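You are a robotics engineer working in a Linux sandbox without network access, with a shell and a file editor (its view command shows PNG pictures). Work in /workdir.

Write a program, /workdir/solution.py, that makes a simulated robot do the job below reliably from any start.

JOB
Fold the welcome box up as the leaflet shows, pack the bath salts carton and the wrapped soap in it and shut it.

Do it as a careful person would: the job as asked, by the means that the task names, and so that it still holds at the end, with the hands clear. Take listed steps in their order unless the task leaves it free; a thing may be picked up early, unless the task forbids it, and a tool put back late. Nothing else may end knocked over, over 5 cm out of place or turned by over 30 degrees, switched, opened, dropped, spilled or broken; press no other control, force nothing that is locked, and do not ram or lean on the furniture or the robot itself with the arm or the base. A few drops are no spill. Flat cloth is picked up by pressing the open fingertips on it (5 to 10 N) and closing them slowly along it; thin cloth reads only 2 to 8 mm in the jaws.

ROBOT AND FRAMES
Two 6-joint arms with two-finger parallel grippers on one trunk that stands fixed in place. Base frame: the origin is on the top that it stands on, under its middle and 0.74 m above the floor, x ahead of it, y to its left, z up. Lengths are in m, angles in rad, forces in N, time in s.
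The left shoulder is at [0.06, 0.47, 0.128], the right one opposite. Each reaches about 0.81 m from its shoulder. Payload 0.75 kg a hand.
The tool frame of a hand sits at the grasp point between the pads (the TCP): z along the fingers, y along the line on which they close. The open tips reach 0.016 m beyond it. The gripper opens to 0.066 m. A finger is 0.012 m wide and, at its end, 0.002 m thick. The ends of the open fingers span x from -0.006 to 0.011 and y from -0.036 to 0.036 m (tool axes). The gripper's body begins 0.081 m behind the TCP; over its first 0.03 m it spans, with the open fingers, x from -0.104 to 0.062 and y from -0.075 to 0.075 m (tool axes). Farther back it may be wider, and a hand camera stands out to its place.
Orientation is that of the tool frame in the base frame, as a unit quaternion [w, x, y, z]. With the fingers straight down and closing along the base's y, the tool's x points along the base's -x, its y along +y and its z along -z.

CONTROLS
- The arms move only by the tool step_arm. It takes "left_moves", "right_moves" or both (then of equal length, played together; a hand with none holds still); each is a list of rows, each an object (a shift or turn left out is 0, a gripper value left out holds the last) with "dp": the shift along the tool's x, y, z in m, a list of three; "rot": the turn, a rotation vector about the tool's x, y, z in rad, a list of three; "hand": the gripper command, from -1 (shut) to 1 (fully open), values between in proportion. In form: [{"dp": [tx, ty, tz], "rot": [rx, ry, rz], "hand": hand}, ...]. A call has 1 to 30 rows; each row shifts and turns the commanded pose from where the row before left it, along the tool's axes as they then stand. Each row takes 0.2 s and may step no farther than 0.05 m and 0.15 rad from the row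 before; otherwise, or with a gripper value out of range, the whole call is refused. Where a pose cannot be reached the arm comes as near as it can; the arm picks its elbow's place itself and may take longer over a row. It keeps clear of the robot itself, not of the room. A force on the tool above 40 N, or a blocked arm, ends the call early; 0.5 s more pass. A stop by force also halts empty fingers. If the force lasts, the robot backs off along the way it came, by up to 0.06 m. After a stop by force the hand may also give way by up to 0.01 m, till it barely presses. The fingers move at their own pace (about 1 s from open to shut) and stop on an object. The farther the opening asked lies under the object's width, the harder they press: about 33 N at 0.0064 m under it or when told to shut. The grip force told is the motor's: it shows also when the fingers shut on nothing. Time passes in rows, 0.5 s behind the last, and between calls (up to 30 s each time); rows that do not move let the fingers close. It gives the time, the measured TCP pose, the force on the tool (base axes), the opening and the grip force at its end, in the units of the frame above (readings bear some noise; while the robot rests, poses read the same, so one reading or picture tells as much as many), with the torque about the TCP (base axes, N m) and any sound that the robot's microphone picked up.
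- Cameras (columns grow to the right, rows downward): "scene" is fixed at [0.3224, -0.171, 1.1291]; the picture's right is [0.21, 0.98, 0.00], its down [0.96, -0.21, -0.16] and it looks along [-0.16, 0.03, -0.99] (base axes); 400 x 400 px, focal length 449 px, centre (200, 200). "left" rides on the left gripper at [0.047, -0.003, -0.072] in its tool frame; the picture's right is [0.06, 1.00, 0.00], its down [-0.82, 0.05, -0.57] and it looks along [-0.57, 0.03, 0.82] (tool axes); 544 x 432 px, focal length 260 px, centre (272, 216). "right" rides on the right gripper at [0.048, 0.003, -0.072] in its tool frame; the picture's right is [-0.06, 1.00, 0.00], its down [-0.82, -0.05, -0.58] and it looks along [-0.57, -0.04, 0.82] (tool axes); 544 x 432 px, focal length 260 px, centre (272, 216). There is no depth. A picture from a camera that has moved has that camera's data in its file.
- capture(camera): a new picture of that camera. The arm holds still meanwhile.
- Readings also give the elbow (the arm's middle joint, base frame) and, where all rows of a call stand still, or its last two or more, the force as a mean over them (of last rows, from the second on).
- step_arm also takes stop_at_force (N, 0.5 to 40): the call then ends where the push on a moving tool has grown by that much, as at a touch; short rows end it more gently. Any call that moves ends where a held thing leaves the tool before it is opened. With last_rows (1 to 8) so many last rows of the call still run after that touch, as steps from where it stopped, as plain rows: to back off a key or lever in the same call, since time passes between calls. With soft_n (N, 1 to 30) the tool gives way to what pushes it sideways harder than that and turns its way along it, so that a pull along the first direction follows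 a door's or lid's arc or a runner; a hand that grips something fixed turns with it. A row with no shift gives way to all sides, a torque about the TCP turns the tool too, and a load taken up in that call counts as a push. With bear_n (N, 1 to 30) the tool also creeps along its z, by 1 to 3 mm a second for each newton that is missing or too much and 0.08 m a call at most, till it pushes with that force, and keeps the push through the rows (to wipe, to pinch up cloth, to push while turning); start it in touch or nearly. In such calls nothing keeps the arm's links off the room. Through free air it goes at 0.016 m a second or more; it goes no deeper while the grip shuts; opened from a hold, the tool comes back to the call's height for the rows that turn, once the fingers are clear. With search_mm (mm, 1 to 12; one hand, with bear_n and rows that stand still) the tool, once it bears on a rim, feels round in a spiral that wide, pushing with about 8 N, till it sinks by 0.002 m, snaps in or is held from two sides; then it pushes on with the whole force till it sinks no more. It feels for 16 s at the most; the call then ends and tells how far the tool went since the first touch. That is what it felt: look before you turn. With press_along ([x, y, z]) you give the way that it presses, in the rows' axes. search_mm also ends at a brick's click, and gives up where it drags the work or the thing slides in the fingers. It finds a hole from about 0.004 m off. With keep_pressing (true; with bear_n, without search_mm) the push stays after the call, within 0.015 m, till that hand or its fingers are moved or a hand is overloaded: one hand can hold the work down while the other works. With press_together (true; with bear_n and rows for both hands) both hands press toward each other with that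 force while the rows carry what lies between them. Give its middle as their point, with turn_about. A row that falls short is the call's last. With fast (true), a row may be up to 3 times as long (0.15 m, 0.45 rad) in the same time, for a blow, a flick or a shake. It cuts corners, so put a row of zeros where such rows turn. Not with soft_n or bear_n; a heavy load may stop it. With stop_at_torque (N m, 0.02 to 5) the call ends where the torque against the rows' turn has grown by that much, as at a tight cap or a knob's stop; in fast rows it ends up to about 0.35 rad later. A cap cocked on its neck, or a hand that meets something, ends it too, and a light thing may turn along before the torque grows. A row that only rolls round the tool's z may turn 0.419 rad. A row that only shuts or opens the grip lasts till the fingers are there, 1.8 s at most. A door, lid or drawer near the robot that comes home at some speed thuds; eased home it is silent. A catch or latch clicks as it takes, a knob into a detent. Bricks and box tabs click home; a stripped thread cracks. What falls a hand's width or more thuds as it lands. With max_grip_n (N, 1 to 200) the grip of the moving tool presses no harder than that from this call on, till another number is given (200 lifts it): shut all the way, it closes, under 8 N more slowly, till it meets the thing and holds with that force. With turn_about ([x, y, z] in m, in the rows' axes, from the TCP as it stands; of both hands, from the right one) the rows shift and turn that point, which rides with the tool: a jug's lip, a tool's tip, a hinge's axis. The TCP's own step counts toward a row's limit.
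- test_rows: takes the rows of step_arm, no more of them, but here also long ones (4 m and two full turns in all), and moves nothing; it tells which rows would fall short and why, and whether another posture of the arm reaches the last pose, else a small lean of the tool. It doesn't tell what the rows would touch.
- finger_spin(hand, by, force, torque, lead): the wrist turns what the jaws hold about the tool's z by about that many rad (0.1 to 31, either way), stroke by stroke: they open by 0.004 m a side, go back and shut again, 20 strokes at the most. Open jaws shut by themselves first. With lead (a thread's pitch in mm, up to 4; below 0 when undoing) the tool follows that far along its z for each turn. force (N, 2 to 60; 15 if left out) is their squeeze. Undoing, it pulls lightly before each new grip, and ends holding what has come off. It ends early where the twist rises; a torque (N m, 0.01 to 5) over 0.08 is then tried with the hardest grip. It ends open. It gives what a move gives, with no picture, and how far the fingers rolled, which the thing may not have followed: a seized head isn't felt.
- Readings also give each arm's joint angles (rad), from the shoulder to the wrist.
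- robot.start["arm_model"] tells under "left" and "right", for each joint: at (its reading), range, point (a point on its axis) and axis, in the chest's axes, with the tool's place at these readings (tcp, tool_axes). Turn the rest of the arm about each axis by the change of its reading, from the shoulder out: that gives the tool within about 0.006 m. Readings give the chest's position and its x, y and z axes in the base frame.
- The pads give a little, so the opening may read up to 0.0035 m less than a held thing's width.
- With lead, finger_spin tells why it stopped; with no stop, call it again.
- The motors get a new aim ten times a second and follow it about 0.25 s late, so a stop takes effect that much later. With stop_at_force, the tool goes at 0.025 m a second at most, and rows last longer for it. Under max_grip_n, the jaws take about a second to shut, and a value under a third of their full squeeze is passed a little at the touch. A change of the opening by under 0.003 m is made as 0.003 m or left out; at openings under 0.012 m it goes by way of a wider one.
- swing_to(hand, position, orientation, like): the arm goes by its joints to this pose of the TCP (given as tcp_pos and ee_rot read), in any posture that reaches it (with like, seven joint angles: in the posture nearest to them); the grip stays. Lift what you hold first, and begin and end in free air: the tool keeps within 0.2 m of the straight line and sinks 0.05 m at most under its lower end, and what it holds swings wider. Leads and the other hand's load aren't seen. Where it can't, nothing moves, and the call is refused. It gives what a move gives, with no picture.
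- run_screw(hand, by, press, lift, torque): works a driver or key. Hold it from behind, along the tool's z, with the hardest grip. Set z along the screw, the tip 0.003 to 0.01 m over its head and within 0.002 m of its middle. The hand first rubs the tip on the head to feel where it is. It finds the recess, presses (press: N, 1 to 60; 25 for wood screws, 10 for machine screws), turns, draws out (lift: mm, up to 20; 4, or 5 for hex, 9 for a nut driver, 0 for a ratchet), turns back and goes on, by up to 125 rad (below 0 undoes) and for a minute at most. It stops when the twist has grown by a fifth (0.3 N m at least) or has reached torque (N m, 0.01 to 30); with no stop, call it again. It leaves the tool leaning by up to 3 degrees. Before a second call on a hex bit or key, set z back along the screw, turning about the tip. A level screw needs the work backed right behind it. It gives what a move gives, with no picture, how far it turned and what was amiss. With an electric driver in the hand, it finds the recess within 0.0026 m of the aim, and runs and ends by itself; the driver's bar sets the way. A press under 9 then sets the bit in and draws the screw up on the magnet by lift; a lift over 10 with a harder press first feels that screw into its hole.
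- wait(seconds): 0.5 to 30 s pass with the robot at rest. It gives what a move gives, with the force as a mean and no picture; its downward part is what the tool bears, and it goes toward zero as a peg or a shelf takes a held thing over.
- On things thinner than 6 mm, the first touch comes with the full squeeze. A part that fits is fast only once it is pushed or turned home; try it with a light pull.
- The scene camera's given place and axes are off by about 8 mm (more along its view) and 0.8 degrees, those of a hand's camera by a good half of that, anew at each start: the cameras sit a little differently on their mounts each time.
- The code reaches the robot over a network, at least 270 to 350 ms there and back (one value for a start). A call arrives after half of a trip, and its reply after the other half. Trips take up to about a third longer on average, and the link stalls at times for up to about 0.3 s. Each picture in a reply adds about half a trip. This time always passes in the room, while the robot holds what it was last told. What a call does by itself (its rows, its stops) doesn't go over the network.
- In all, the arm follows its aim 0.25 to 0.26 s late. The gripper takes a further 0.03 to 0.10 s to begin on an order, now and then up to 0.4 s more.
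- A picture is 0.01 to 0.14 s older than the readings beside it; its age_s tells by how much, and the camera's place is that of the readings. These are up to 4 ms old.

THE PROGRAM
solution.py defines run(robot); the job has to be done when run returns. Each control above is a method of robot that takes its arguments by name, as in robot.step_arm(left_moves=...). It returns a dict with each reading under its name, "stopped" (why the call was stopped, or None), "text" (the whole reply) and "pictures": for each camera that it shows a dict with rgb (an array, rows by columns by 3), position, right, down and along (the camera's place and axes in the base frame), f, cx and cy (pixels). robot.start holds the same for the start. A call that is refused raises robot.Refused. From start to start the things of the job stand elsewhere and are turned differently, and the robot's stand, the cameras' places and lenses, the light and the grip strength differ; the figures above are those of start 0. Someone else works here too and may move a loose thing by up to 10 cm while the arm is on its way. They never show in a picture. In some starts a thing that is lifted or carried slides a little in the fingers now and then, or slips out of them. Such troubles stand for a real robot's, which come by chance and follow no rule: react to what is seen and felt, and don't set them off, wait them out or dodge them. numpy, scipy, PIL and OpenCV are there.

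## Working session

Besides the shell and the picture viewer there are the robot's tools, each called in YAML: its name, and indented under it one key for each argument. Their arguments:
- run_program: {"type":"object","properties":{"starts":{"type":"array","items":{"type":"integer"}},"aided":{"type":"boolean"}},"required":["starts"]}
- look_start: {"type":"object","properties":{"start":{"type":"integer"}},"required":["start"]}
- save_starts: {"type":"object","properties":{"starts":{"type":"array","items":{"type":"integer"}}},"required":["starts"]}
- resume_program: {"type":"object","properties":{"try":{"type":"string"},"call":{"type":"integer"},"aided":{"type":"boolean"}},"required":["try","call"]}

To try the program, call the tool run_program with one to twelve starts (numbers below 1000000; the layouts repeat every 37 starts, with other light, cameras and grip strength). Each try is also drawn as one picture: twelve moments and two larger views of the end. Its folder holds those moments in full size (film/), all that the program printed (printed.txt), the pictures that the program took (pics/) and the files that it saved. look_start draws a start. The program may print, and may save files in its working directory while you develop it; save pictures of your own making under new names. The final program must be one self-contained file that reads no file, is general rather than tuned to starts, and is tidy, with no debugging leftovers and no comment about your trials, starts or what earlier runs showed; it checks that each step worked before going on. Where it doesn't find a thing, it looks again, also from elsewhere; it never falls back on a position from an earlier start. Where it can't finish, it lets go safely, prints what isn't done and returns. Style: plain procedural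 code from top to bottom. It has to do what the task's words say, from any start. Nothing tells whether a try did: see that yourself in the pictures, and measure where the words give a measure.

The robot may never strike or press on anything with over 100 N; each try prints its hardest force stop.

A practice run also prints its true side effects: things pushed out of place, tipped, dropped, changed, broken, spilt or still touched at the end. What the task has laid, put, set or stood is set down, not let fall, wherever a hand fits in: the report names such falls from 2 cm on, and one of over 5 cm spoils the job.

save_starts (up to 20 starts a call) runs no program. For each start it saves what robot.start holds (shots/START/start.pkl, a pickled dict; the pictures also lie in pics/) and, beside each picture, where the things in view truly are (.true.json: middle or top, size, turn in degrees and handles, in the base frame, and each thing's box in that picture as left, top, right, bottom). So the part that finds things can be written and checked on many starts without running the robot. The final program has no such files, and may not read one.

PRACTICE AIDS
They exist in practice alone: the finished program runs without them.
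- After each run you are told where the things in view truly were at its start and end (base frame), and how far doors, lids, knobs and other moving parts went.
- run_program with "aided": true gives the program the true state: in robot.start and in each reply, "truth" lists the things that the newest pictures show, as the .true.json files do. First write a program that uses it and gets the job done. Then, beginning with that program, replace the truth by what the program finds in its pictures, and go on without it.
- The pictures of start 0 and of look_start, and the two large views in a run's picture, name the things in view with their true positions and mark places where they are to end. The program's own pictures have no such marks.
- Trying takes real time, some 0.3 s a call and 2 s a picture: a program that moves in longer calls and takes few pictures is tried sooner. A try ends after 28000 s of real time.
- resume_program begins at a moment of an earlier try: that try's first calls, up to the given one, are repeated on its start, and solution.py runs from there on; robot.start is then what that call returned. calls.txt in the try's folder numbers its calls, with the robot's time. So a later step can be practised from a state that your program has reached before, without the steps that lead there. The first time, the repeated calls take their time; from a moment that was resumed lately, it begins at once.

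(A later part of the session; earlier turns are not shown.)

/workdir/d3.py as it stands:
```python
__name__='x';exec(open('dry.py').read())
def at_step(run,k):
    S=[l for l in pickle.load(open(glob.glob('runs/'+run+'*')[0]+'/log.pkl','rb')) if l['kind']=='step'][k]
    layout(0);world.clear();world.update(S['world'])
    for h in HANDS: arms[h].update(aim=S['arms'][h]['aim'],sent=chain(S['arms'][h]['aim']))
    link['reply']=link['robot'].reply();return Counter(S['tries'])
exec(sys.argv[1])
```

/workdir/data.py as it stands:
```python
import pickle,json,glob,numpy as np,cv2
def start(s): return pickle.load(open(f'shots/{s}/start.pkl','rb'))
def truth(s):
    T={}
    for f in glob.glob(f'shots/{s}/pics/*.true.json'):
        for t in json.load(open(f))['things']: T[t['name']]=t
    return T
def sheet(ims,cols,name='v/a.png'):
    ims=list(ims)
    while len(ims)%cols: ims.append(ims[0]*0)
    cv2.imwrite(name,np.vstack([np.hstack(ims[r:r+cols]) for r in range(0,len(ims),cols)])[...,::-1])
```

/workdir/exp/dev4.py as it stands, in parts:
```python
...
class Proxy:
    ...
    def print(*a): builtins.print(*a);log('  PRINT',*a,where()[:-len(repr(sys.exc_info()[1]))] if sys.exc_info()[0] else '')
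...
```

View /workdir/v/a.png

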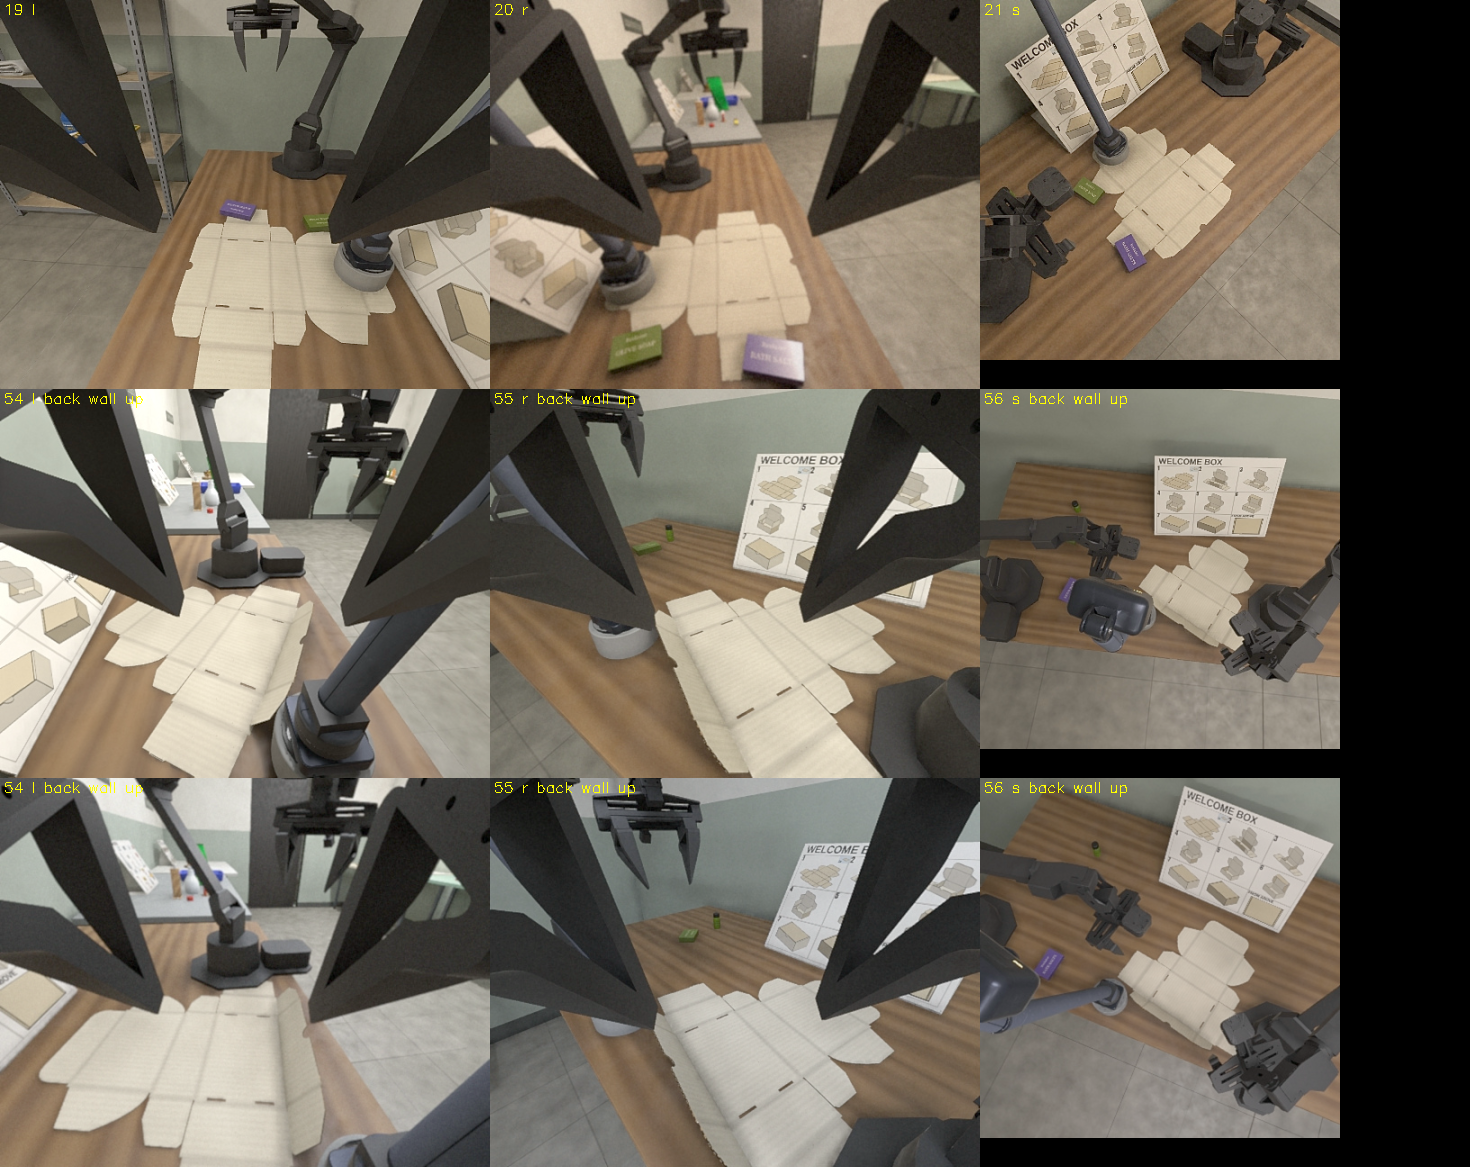

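```bash
cd /workdir && python3 d3.py "
for run,k in (('067_start70',6),('067_start70',7),('067_start67',5),('067_start67',6),('067_start67',7),('067_start67',8),('067_start40',4),('067_start40',5),('067_start40',6)):
  t=at_step(run,k);h,g=tipping_place();print(run,k,flat_pose(world['box']),h,flat_pose(g),card_room(np.array([flat_pose(world['box']),flat_pose(g)]),state(front=90)[1],0).ravel())
t=at_step('067_start44',-2);name=SALTS;x,y=SEATS[name]
seat=world['box'] @ frame(ry(0.08) @ rz(np.pi / 2), (x, y, CARD + ITEMS[name][2] / 2 + 0.002))
print(block_distance(shifted(seat,z=OVER_WALL),item_block(name),balls(box_points(world['box'],world['angles']))))
"; for s in 70 33 1 13; do python3 -c "
from data import *
st=start($s%37);print([st['arm_model'][h]['joints'][0]['point'] if 'joints' in st['arm_model'][h] else str(st['arm_model'][h])[:150] for h in ('left','right')])"; done
```

```text
067_start70 6 [-0.003 -0.237 -1.939] right [ 0.08  -0.2   -1.781] [-0.034  0.128  0.016  0.047]
067_start70 7 [ 0.08  -0.201 -1.788] right [ 0.08  -0.201 -1.788] [0.017 0.047 0.017 0.047]
067_start67 5 [-0.054 -0.211 -2.117] right [ 0.047 -0.16  -2.061] [-0.038  0.125  0.007  0.015]
067_start67 6 [ 0.055 -0.17  -2.137] right [ 0.047 -0.17  -1.991] [0.02  0.015 0.005 0.008]
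067_start67 7 [ 0.053 -0.18  -2.064] right [ 0.047 -0.17  -1.991] [0.007 0.012 0.008 0.008]
067_start67 8 [ 0.053 -0.18  -2.066] right [ 0.047 -0.17  -1.991] [0.006 0.012 0.009 0.008]
067_start40 4 [-0.006 -0.204 -1.978] right [ 0.07  -0.15  -2.061] [-0.029  0.135  0.023  0.061]
067_start40 5 [ 0.073 -0.152 -2.077] right [ 0.07  -0.15  -1.991] [0.025 0.06  0.016 0.055]
067_start40 6 [ 0.076 -0.156 -2.04 ] right [ 0.076 -0.156 -2.04 ] [0.016 0.053 0.016 0.053]
0.014925890227251085
["{'at': [1.11195, 0.64088, 0.0, 0.69324, 0.00105, 1.82509, 1.10584], 'range': [[-3.05433, 3.05433], [-1.81514, 1.22173], [0.0, 0.0], [0.03491, 3.10669]", "{'at': [0.64839, -0.11467, 0.0, 1.45299, -0.0007, 1.81724, 0.6463], 'range': [[-3.05433, 3.05433], [-1.81514, 1.22173], [0.0, 0.0], [0.03491, 3.10669]"]
["{'at': [1.11195, 0.64088, 0.0, 0.69324, 0.00105, 1.82509, 1.10584], 'range': [[-3.05433, 3.05433], [-1.81514, 1.22173], [0.0, 0.0], [0.03491, 3.10669]", "{'at': [0.64839, -0.11467, 0.0, 1.45299, -0.0007, 1.81724, 0.6463], 'range': [[-3.05433, 3.05433], [-1.81514, 1.22173], [0.0, 0.0], [0.03491, 3.10669]"]
["{'at': [0.99466, 0.88645, 0.0, 0.2323, -0.00035, 2.04064, 0.98925], 'range': [[-3.05433, 3.05433], [-1.81514, 1.22173], [0.0, 0.0], [0.03491, 3.10669]", "{'at': [0.86743, 0.08727, 0.0, 1.21108, 0.00122, 1.85511, 0.86272], 'range': [[-3.05433, 3.05433], [-1.81514, 1.22173], [0.0, 0.0], [0.03491, 3.10669]"]
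["{'at': [1.12853, 0.81036, 0.0, 0.36984, 0.00017, 1.96856, 1.12329], 'range': [[-3.05433, 3.05433], [-1.81514, 1.22173], [0.0, 0.0], [0.03491, 3.10669]", "{'at': [0.29758, -0.24347, 0.0, 1.74254, -0.0007, 1.65527, 0.30107], 'range': [[-3.05433, 3.05433], [-1.81514, 1.22173], [0.0, 0.0], [0.03491, 3.10669"]
```

```bash
cd /workdir && wc -l src/*.py
```

```text
  126 src/kin.py
   12 src/main.py
   81 src/model.py
  351 src/motion.py
   93 src/setup.py
  788 src/steps.py
  107 src/track.py
  337 src/vision.py
 1895 total
```

```bash
cd /workdir && cat src/kin.py src/model.py src/motion.py
```

```text
from collections import Counter
from contextlib import suppress

import numpy as np
import cv2
from scipy.spatial.distance import cdist
from scipy.spatial.transform import Rotation

HANDS = ("left", "right")
EX, EY, EZ = np.eye(3)
SHOULDER = {"left": np.array([0.06, 0.47, 0.128]), "right": np.array([0.06, -0.47, 0.128])}
JOINT_SIGNS = {"left": np.array([-1, 1, 1, -1, 1, -1]), "right": np.ones(6)}
UPPER_ARM, FOREARM, WRIST_TO_TCP = np.array([0.05955, 0, 0.3]), 0.3, 0.1998
JOINT_RANGE = np.array([[-3.05, 3.05], [-1.81, 1.22], [0.035, 3.1], [-3.05, 3.05], [-1.83, 2.19], [-3.05, 3.05]])
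FULL_GAP = 0.066
TIP = np.array([0.0025, 0, 0.016])


def rot(v):
    return cv2.Rodrigues(np.asarray(v, float))[0]


def rotvec(R):
    return Rotation.from_matrix(R).as_rotvec()


def unit(v):
    v = np.asarray(v, float)
    return v / np.linalg.norm(v)


def frame(R=np.eye(3), p=(0, 0, 0)):
    T = np.eye(4)
    T[:3, :3], T[:3, 3] = R, p
    return T


def inv(T):
    return frame(T[:3, :3].T, -T[:3, :3].T @ T[:3, 3])


def apply(T, points):
    return np.asarray(points, float) @ T[:3, :3].T + T[:3, 3]


def turn_about(point, axis, angle):
    R = rot(np.asarray(axis, float) * angle)
    return frame(R, point - R @ point)


def read_pose(reply, hand):
    """The tool's pose from the shoulder, as the motors tell it."""
    w, x, y, z = reply[hand + "_ee_rot"]
    return frame(Rotation.from_quat([x, y, z, w]).as_matrix(), reply[hand + "_tcp_pos"] - SHOULDER[hand])


def read_joints(reply, hand):
    return np.delete(reply[hand + "_joint angles"], 2) * JOINT_SIGNS[hand]


def rz(a):
    c, s = np.cos(a), np.sin(a)
    return np.array([[c, -s, 0], [s, c, 0], [0, 0, 1.0]])


def ry(a):
    c, s = np.cos(a), np.sin(a)
    return np.array([[c, 0, s], [0, 1.0, 0], [-s, 0, c]])


def chain(q):
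    """The tool's pose from the shoulder."""
    R = rz(q[0]) @ ry(q[1])
    p = R @ UPPER_ARM
    R = R @ ry(q[2])
    p = p + R[:, 2] * FOREARM
    R = R @ rz(q[3]) @ ry(q[4]) @ rz(q[5])
    return frame(R, p + R[:, 2] * WRIST_TO_TCP)


def wrap(a):
    return (a + np.pi) % (2 * np.pi) - np.pi


def unchain(T, near=None):
    """Joint angles for a tool pose from the shoulder, in the wrist posture closest to `near`."""
    w = T[:3, 3] - T[:3, 2] * WRIST_TO_TCP
    upper, bend = np.linalg.norm(UPPER_ARM), np.arctan2(UPPER_ARM[0], UPPER_ARM[2])
    waist = np.arctan2(w[1], w[0])
    elbow = np.arccos(np.clip((w @ w - upper ** 2 - FOREARM ** 2) / (2 * upper * FOREARM), -1, 1))
    shoulder = np.arctan2(np.hypot(w[0], w[1]), w[2]) - np.arctan2(FOREARM * np.sin(elbow), upper + FOREARM * np.cos(elbow))
    M = (rz(waist) @ ry(shoulder + elbow)).T @ T[:3, :3]
    roll, pitch = np.arctan2(M[1, 2], M[0, 2]), np.arccos(np.clip(M[2, 2], -1, 1))
    if near is not None and abs(wrap(roll - near[3])) > np.pi / 2:
        roll, pitch = wrap(roll + np.pi), -pitch
    N = (rz(roll) @ ry(pitch)).T @ M
    return np.array([waist, shoulder - bend, elbow + bend, roll, pitch, np.arctan2(N[1, 0], N[0, 0])])


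bases = {hand: frame(p=SHOULDER[hand]) for hand in HANDS}


def forward(hand, q):
    return bases[hand] @ chain(q)


def inverse(hand, T, near=None):
    return unchain(inv(bases[hand]) @ T, near)


def arm_statics(hand, q):
    """The joints' axes and places, and the torque of the arm's own weight about each."""
    waist = rz(q[0])
    upper = waist @ ry(q[1])
    fore = upper @ ry(q[2])
    rolled = fore @ rz(q[3])
    tool_z = (rolled @ ry(q[4]))[:, 2]
    elbow = upper @ UPPER_ARM
    wrist = elbow + fore[:, 2] * FOREARM
    axes = np.array([EZ, waist[:, 1], waist[:, 1], fore[:, 2], rolled[:, 1], tool_z])
    places = np.array([0 * elbow, 0 * elbow, elbow, wrist, wrist, wrist])
    links = ((2, 0.8, 0.75 * elbow), (3, 1.1, elbow + 0.15 * fore[:, 2]), (5, 1.0, wrist + 0.09 * tool_z))
    torque = np.zeros(6)
    for joints, mass, centre in links:
        torque[:joints] += -9.81 * mass * np.cross(axes[:joints], centre - places[:joints])[:, 2]
    return axes, apply(bases[hand], places), torque


# ---------------------------------------------------------------- the box
# Box frame: origin under the middle of the floor, x along its length, y toward the lid, z up.

CARD = 0.0016
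SALTS, SOAP = "bath salts carton", "wrapped soap"
ITEMS = {SALTS: np.array([0.085, 0.05, 0.017]), SOAP: np.array([0.075, 0.048, 0.018])}


def make_panels():
    """Each panel: name, parent, a point and the axis of its crease, its outline on the flat blank."""
    def mirrored(half):
        return half + [(-x, y) for x, y in half[::-1]]
    notch = [(10.5 * np.sin(a), -112.8 + 10.5 * np.cos(a)) for a in np.radians([12, 38, 64, 90])]
    corner = [(52 + 22 * np.cos(a), 252 + 22 * np.sin(a)) for a in np.radians([0, 22, 45, 68, 90])]
    ear = [(83.3, 58.2), (131.5, 58.2), (135.4, 62.2), (135.4, 95.7), (110.3, 109.9), (83.3, 111.5)]
    wing = [(77.5, 115.4), (85, 116.8), (95, 121.4), (105, 130.3), (115, 143.5), (126.7, 162), (126.7, 201.3),
            (77.5, 218.2)]
    table = [("floor", None, (0, 0), EX, mirrored([(85.7, -56), (85.7, 56)])),
             ("front", "floor", (0, -56), -EX, mirrored(notch + [(83.3, -112.8), (83.3, -56)])),
             ("back", "floor", (0, 56), EX, mirrored([(83.3, 56), (83.3, 112.8)])),
             ("lid", "back", (0, 112.8), EX, mirrored([(77.5, 112.8), (77.5, 222.6)])),
             ("tuck", "lid", (0, 222.6), EX, mirrored([(74, 222.6)] + corner))]
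    for s, side in ((1, "+"), (-1, "-")):
        for name, parent, x, outline in (
                ("front ear", "front", 83.3, [(x, -y) for x, y in ear[::-1]]),
                ("back ear", "back", 83.3, ear),
                ("wing", "lid", 77.5, wing),
                ("outer", "floor", 85.7, [(85.7, -56.8), (142.8, -56.8), (142.8, 56.8), (85.7, 56.8)]),
                ("rim", "outer" + side, 142.8, [(142.8, -54), (147.6, -54), (147.6, 54), (142.8, 54)]),
                ("inner", "rim" + side, 147.6, [(147.6, -53.5), (203.3, -51), (203.3, 51), (147.6, 53.5)])):
            table.append((name + side, parent, (s * x, 0), -s * EY, [(s * x, y) for x, y in outline[::s]]))
    return {name: {"parent": parent, "pivot": np.array([x / 1000, y / 1000, CARD / 2]), "axis": axis,
                   "outline": np.array(outline) / 1000} for name, parent, (x, y), axis, outline in table}


def inside(outline, points):
    a, b = outline, np.roll(outline, -1, 0)
    x, y = points[:, :1], points[:, 1:2]
    crossed = (a[:, 1] > y) != (b[:, 1] > y)
    at = a[:, 0] + (y - a[:, 1]) * (b[:, 0] - a[:, 0]) / (b[:, 1] - a[:, 1] + 1e-12)
    return (crossed & (x < at)).sum(1) % 2 == 1


def make_edges():
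    """Points along the panels' outlines and the floor's slots: panel, place, direction, cut or creased."""
    loops = [(k, panel["outline"]) for k, panel in enumerate(PANELS.values())]
    slot = np.array([(-1.8, -12), (-1.8, 12), (1.8, 12), (1.8, -12)])
    slots = [(0, (slot + (x, y)) / 1000) for x in (-81.3, 81.3) for y in (-29.7, 29.7)]
    rows = []
    for k, outline in loops + slots:
        for a, b in zip(outline, np.roll(outline, -1, 0)):
            count = max(1, round(np.linalg.norm(b - a) / 0.004))
            rows += [(k, *(a + (b - a) * (i + 0.5) / count), CARD / 2, *unit(b - a), 0) for i in range(count)]
    rows = np.array(rows)
    panel, place, along = rows[:, 0].astype(int), rows[:, 1:4], rows[:, 4:]
    beyond = place + 0.0004 * np.cross(along, EZ)
    creased = np.any([inside(outline, beyond) & (panel != k) for k, outline in loops], 0)
    return {"panel": panel, "place": place, "along": along, "creased": creased}


def make_surface(name):
    grid = np.mgrid[-0.21:0.21:0.014, -0.119:0.28:0.014].reshape(2, -1).T
    grid = grid[inside(PANELS[name]["outline"], grid)]
    return np.r_[np.c_[grid, np.full(len(grid), CARD / 2)], EDGES["place"][EDGES["panel"] == NAMES.index(name)][::2]]


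PANELS = make_panels()
NAMES = list(PANELS)
EDGES = make_edges()
SURFACE = {name: make_surface(name) for name in NAMES}


def panel_frames(angles):
    """Where each panel is carried from its place on the flat blank, for fold angles in degrees."""
    frames = {"floor": np.eye(4)}
    for name in NAMES[1:]:
        panel = PANELS[name]
        frames[name] = frames[panel["parent"]] @ turn_about(panel["pivot"], panel["axis"], np.radians(angles.get(name, 0)))
    return frames


# ---------------------------------------------------------------- what is known

class Trouble(Exception):
    """A step did not go as planned."""


link = {}
arms = {hand: {"offset": np.zeros(6), "lead": np.zeros(6), "push": np.zeros(3), "gap": FULL_GAP, "at work": False}
        for hand in HANDS}
mounts = dict.fromkeys(HANDS + ("scene",), np.eye(4))
world = {"box": np.eye(4), "angles": dict.fromkeys(NAMES[1:], 0.0), "tabs": dict.fromkeys(HANDS, 0),
         "table": (-1.0, 1.0), "clutter": np.zeros((0, 4)), "items": {}}


def other(hand):
    return HANDS[hand == "left"]


def sin(degrees):
    return np.sin(np.radians(degrees))


def cos(degrees):
    return np.cos(np.radians(degrees))


def shifted(T, x=0.0, y=0.0, z=0.0):
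    return frame(p=(x, y, z)) @ T


def drawn_back(T, distance):
    return T @ frame(p=(0, 0, -distance))


def tool_pose(place, z, x, point=TIP):
    """The tool pose with these axes that has `point` of the tool at `place`."""
    z = unit(z)
    x = unit(np.asarray(x, float) - z * (z @ x))
    R = np.c_[x, np.cross(z, x), z]
    return frame(R, np.asarray(place, float) - R @ point)


# ---------------------------------------------------------------- moving the arms

STIFFNESS = np.array([55, 210, 190, 50, 70, 9.0])
SAG = np.radians([0, 0.12, 0.1, 0.3, 0.2, 0])
FRICTION = np.radians([0.12, 0.13, 0.13, 0.2, 0.2, 0.16])


def act(control, **arguments):
    reply = link["reply"] = getattr(link["robot"], control)(**arguments)
    if "locking" in world:
        world["tabs"][world["locking"]] += reply["text"].count("click")
    return reply


def motor_joints(hand):
    return unchain(read_pose(link["reply"], hand), read_joints(link["reply"], hand))


def true_pose(hand):
    return forward(hand, motor_joints(hand) + arms[hand]["offset"])


def aim(hand):
    return forward(hand, arms[hand]["aim"])


def felt_force(hand):
    return np.array(link["reply"][hand + "_contact_force"])


def felt_gap(hand):
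    return link["reply"][hand + "_finger_gap"]


def command_for(hand, q):
    """The joint angles to ask for, so that the soft joints come to rest at q."""
    arm = arms[hand]
    arm["lead"] = np.clip(arm["lead"] + (q - arm["aim"]) / 0.002, -1, 1)
    arm["aim"] = q
    axes, places, weight = arm_statics(hand, q)
    torque = np.cross(axes, apply(forward(hand, q), TIP) - places) @ arm["push"]
    return q - arm["offset"] - SAG * weight + (FRICTION + 0.0013 * abs(weight)) * arm["lead"] + torque / STIFFNESS


def swing(hand, q):
    """Go straight through joint space: by the robot's own swing, or row by row where it declines."""
    arm = arms[hand]
    arm["push"] = np.zeros(3)
    stops = np.linspace(arm["aim"], q, int(abs(q - arm["aim"]).max() / 1.3) + 2)
    for start, end in zip(stops, stops[1:]):
        asked = command_for(hand, end)
        T = chain(asked)
        x, y, z, w = Rotation.from_matrix(T[:3, :3]).as_quat()
        try:
            act("swing_to", hand=hand, position=(SHOULDER[hand] + T[:3, 3]).tolist(), orientation=[w, x, y, z],
                like=np.insert(asked * JOINT_SIGNS[hand], 2, 0).tolist())
            arm["sent"] = T
        except link["robot"].Refused:
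            arm["aim"] = start
            count = int((abs(end - start) * [16, 16, 16, 11, 11, 11]).sum()) + 2
            move(hand, [forward(hand, p) for p in np.linspace(start, end, count)[1:]], 0.04)
        if link["reply"]["stopped"]:
            take_up_pose(hand)
            raise Trouble(link["reply"]["stopped"])


def take_up_pose(hand):
    """Go on from where the arm really is."""
    arm = arms[hand]
    arm["sent"] = read_pose(link["reply"], hand)
    arm["aim"] = motor_joints(hand) + arm["offset"]
    arm["push"] = np.zeros(3)


def lines(stops, step):
    """Poses in small steps from each stop to the next."""
    path = [stops[0]]
    for A, B in zip(stops, stops[1:]):
        turn, shift = rotvec(A[:3, :3].T @ B[:3, :3]), B[:3, 3] - A[:3, 3]
        count = int(max(np.linalg.norm(shift) / step, np.linalg.norm(turn) / 0.1)) + 1
        path += [frame(A[:3, :3] @ rot(turn * k / count), A[:3, 3] + shift * k / count) for k in range(1, count + 1)]
    return path


def row_to(hand, T):
    arm = arms[hand]
    D = inv(arm["sent"]) @ chain(command_for(hand, inverse(hand, T, arm["aim"])))
    shift, turn = D[:3, 3].round(4), rotvec(D[:3, :3]).round(3)
    arm["sent"] = arm["sent"] @ frame(rot(turn), shift)
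    return {"dp": shift.tolist(), "rot": turn.tolist()}


def grip_value(gap):
    return float(np.clip(2 * gap / FULL_GAP - 1, -1, 1))


def move(hand, poses, step=0.015, gap=None, push=None):
    """Lead the tool through poses, while the opening and the tip's push change evenly to new values."""
    arm = arms[hand]
    path = lines([aim(hand), *poses], step)
    pushes = np.linspace(arm["push"], arm["push"] if push is None else push, len(path))
    gaps = np.linspace(arm["gap"], arm["gap"] if gap is None else gap, len(path))
    for first in range(1, len(path), 30):
        rows = []
        for T, arm["push"], arm["gap"] in zip(path[first:first + 30], pushes[first:], gaps[first:]):
            rows.append(row_to(hand, T))
            if gap is not None:
                rows[-1]["hand"] = grip_value(arm["gap"])
        try:
            reply = act("step_arm", **{hand + "_moves": rows})
            short = [words for words in ("out of reach", "would meet") if words in reply["text"]]
            reason = reply["stopped"] or " ".join(short)
        except link["robot"].Refused as refusal:
            reason = str(refusal)
        if reason:
            take_up_pose(hand)
            raise Trouble(reason)


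def set_gap(hand, gap):
    if gap != arms[hand]["gap"]:
        arms[hand]["gap"] = gap
        for _ in range(3):
            if not act("step_arm", **{hand + "_moves": [{"hand": grip_value(gap)}]})["stopped"]:
                return
            take_up_pose(hand)


def push_down(hand, force):
    move(hand, [aim(hand)], push=-force * EZ)


def bear(hand, force, free=None):
    """Push down with this force beyond what the hand felt when free."""
    if free is None:
        free = felt_force(hand)[2]
        push_down(hand, force)
    for _ in range(4):
        missing = force - (felt_force(hand)[2] - free)
        if missing > 1.5:
            push_down(hand, min(0.7 * missing, 5) - arms[hand]["push"][2])


def press_on(hand, T, force):
    """Feel down to a surface near the pose T and bear on it."""
    move(hand, [shifted(T, z=0.009)])
    move(hand, [shifted(T, z=0.004)], 0.002)
    free = felt_force(hand)[2]
    for _ in range(12):
        if felt_force(hand)[2] - free < 2.5:
            move(hand, [shifted(aim(hand), z=-0.001)])
    bear(hand, force, free)


# ---------------------------------------------------------------- keeping clear

BODY = np.array([[(-112, -22, -136), (-60, 22, -95)], [(-62, -15, -135), (-20, 15, -105)],
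                 [(20, -12, -92), (62, 12, -64)], [(-22, -75, -111), (22, 75, -81)],
                 [(-30, -35, -225), (30, 35, -111)]]) / 1000
FINGER = np.array([[(-7, 0, 4), (11, 6, 16)], [(-10, 0, -10), (13, 12, 4)], [(-15, 0, -28), (17, 20, -10)],
                   [(-21, 0, -50), (22, 31, -28)], [(-25, 0, -81), (25, 37, -50)]]) / 1000
CORNERS = np.array([(i, j, k) for i in (0, 1) for j in (0, 1) for k in (0, 1)])
POST = np.array([(-0.26 * max(z - 0.07, 0), 0, z, np.interp(z, (0.025, 0.1, 0.7), (0.053, 0.03, 0.05)))
                 for z in np.arange(0, 0.7, 0.025)])
FEET = np.array([(SHOULDER[hand][0] - back, SHOULDER[hand][1], z, radius)
                 for hand in HANDS for back, z, radius in ((0, 0.01, 0.105), (0.11, 0.03, 0.06), (0.16, 0.03, 0.06))])
FIXTURES = np.r_[POST, FEET]


def hand_blocks(gap):
    finger = FINGER + [0, gap / 2, 0]
    return np.concatenate([BODY, finger, finger * [1, -1, 1]])


def block_corners(blocks):
    return (blocks[:, :1] + CORNERS * (blocks[:, 1:] - blocks[:, :1])).reshape(-1, 3)


def balls(points, radius=0.0):
    return np.c_[points, np.full(len(points), radius)]


def link_balls(hand, q):
    places = arm_statics(hand, q)[1]
    return balls(np.r_[np.linspace(places[0], places[2], 7), np.linspace(places[2], places[3], 10)], 0.04)


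def arm_balls(hand, q, gap):
    return np.r_[link_balls(hand, q), balls(apply(forward(hand, q), block_corners(hand_blocks(gap))), 0.005)]


def box_points(box, angles):
    frames = panel_frames(angles)
    return np.concatenate([apply(box @ frames[name], SURFACE[name]) for name in NAMES])


def item_block(name):
    return np.array([[-ITEMS[name] / 2, ITEMS[name] / 2]])


def item_balls(but=None):
    return np.concatenate([np.zeros((0, 4))] + [balls(apply(pose, block_corners(item_block(name)) * [length, 1, 1]))
                                                for name, pose in world["items"].items() if name != but for length in (1, 0.33)])


def scenery():
    return np.r_[FIXTURES, world["clutter"]]


def surroundings(hand, but=None):
    partner = arms[other(hand)]
    return np.r_[scenery(), item_balls(but), arm_balls(other(hand), partner["aim"], partner["gap"])]


def block_distance(T, blocks, things):
    local = apply(inv(T), things[:, :3])
    close = np.linalg.norm(local - [0, 0, -0.1], axis=1) - things[:, 3] < 0.19
    beyond = abs(local[close, None] - blocks.mean(1)) - abs(blocks[:, 1] - blocks[:, 0]) / 2
    distance = np.linalg.norm(np.maximum(beyond, 0), axis=2) + np.minimum(beyond.max(2), 0)
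    return (distance - things[close, 3:]).min(initial=0.06)


def ball_distance(a, b):
    return (cdist(a[:, :3], b[:, :3]) - a[:, 3:] - b[:, 3]).min(initial=1.0)


def clearance(hand, q, gap, things, card, handling=False):
    """The least room round the arm; while it handles something, its fingers may touch the card and the table's top."""
    T, blocks, links = forward(hand, q), hand_blocks(gap), link_balls(hand, q)
    parts = np.r_[links, balls(apply(T, block_corners(blocks)))]
    parts[len(links) + 8 * len(BODY):, 2] += 0.02 * handling
    off_table = np.max([parts[:, 2], world["table"][0] - parts[:, 0], parts[:, 0] - world["table"][1]], 0) - parts[:, 3]
    return min(off_table.min(), block_distance(T, blocks, np.r_[things, links[:7]]),
               block_distance(T, BODY if handling else blocks, balls(card)), ball_distance(links[3:], np.r_[things, balls(card[::4])]))


def joint_paths(hand, poses):
    """The joints' way along poses in either wrist posture, each with its room to the limits."""
    first = inverse(hand, poses[0])
    for start in (first, inverse(hand, poses[0], first + np.pi * np.eye(6)[3])):
        Q = [start]
        for T in poses[1:]:
            Q.append(inverse(hand, T, Q[-1]))
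        Q = np.unwrap(Q, axis=0)
        wrists = [np.linalg.norm((drawn_back(T, WRIST_TO_TCP)[:3, 3] - SHOULDER[hand])[:2]) for T in poses]
        yield Q, min((Q - JOINT_RANGE[:, 0]).min(), (JOINT_RANGE[:, 1] - Q).min(), Q[:, 2].min() - 0.45,
                     abs(Q[:, 4]).min() - 0.2, 4 * (min(wrists) - 0.14))


def best_way(hand, options, cards, gap, things):
    """Of (cost, poses, label) options, the one that the arm follows most freely: its score, joint angles and label."""
    ranked = [(min(room / 0.2, 1), cost + 0.02 * abs(Q[0] - arms[hand]["aim"]).max(), Q, label)
              for cost, poses, label in options for Q, room in joint_paths(hand, poses) if room > 0]
    best = (-np.inf, None, None)
    for ease, cost, Q, label in sorted(ranked, key=lambda way: way[1] - way[0]):
        for k, q in enumerate(Q):
            if ease - cost <= best[0] or ease < 0:
                break
            ease = min(ease, clearance(hand, q, gap, things, cards[min(k, len(cards) - 1)], True) / 0.015)
        if ease - cost > best[0] and ease >= 0:
            best = (ease - cost, Q, label)
    return best


def raised(q, by):
    """The posture with the wrist this much higher, and drawn in toward the shoulder."""
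    T = chain(q)
    out = drawn_back(T, WRIST_TO_TCP)[:2, 3]
    inward = -unit(out) * np.clip(np.linalg.norm(out) - 0.09, 0, 1.2 * by)
    return np.r_[unchain(shifted(T, *inward, by))[:3], q[3:]]


def travel(hand, q, gap=FULL_GAP):
    """Bring the arm to joint angles q by the lowest way that keeps clear of everything."""
    set_gap(hand, gap)
    start, things = arms[hand]["aim"], surroundings(hand)
    card = box_points(world["box"], world["angles"])
    rooms = {}

    def room(a, b):
        key = (a.tobytes(), b.tobytes())
        if key not in rooms:
            count = int((abs(b - a) * [20, 20, 20, 8, 8, 5]).max()) + 2
            rooms[key] = min(clearance(hand, p, gap, things, card) for p in np.linspace(a, b, count))
        return rooms[key]

    enough = min(0.035, room(start, start) - 0.003, room(q, q) - 0.003)
    ways = [[start, q]] + [[start, raised(start, by), raised(q, by), q] for by in (0.05, 0.1, 0.15, 0.22)]
    ways += [[start, raised(start, by), raised(REST[hand], by), raised(q, by), q] for by in (0, 0.08, 0.16)]
    best = (-np.inf, None)
    for way in ways:
        best = max(best, (min(room(a, b) for a, b in zip(way, way[1:])), way), key=lambda pair: pair[0])
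        if best[0] >= enough:
            break
    if best[0] < min(0.0, enough):
        raise Trouble("no free way for the %s arm" % hand)
    for p in best[1][1:]:
        if abs(p - arms[hand]["aim"]).max() > 1e-6:
            swing(hand, p)


REST = {hand: inverse(hand, tool_pose([0.22, side * 0.26, 0.33], [0, -side * sin(22), -cos(22)], side * EY))
        for hand, side in (("left", 1), ("right", -1))}


def rest(hand):
    travel(hand, REST[hand])
```

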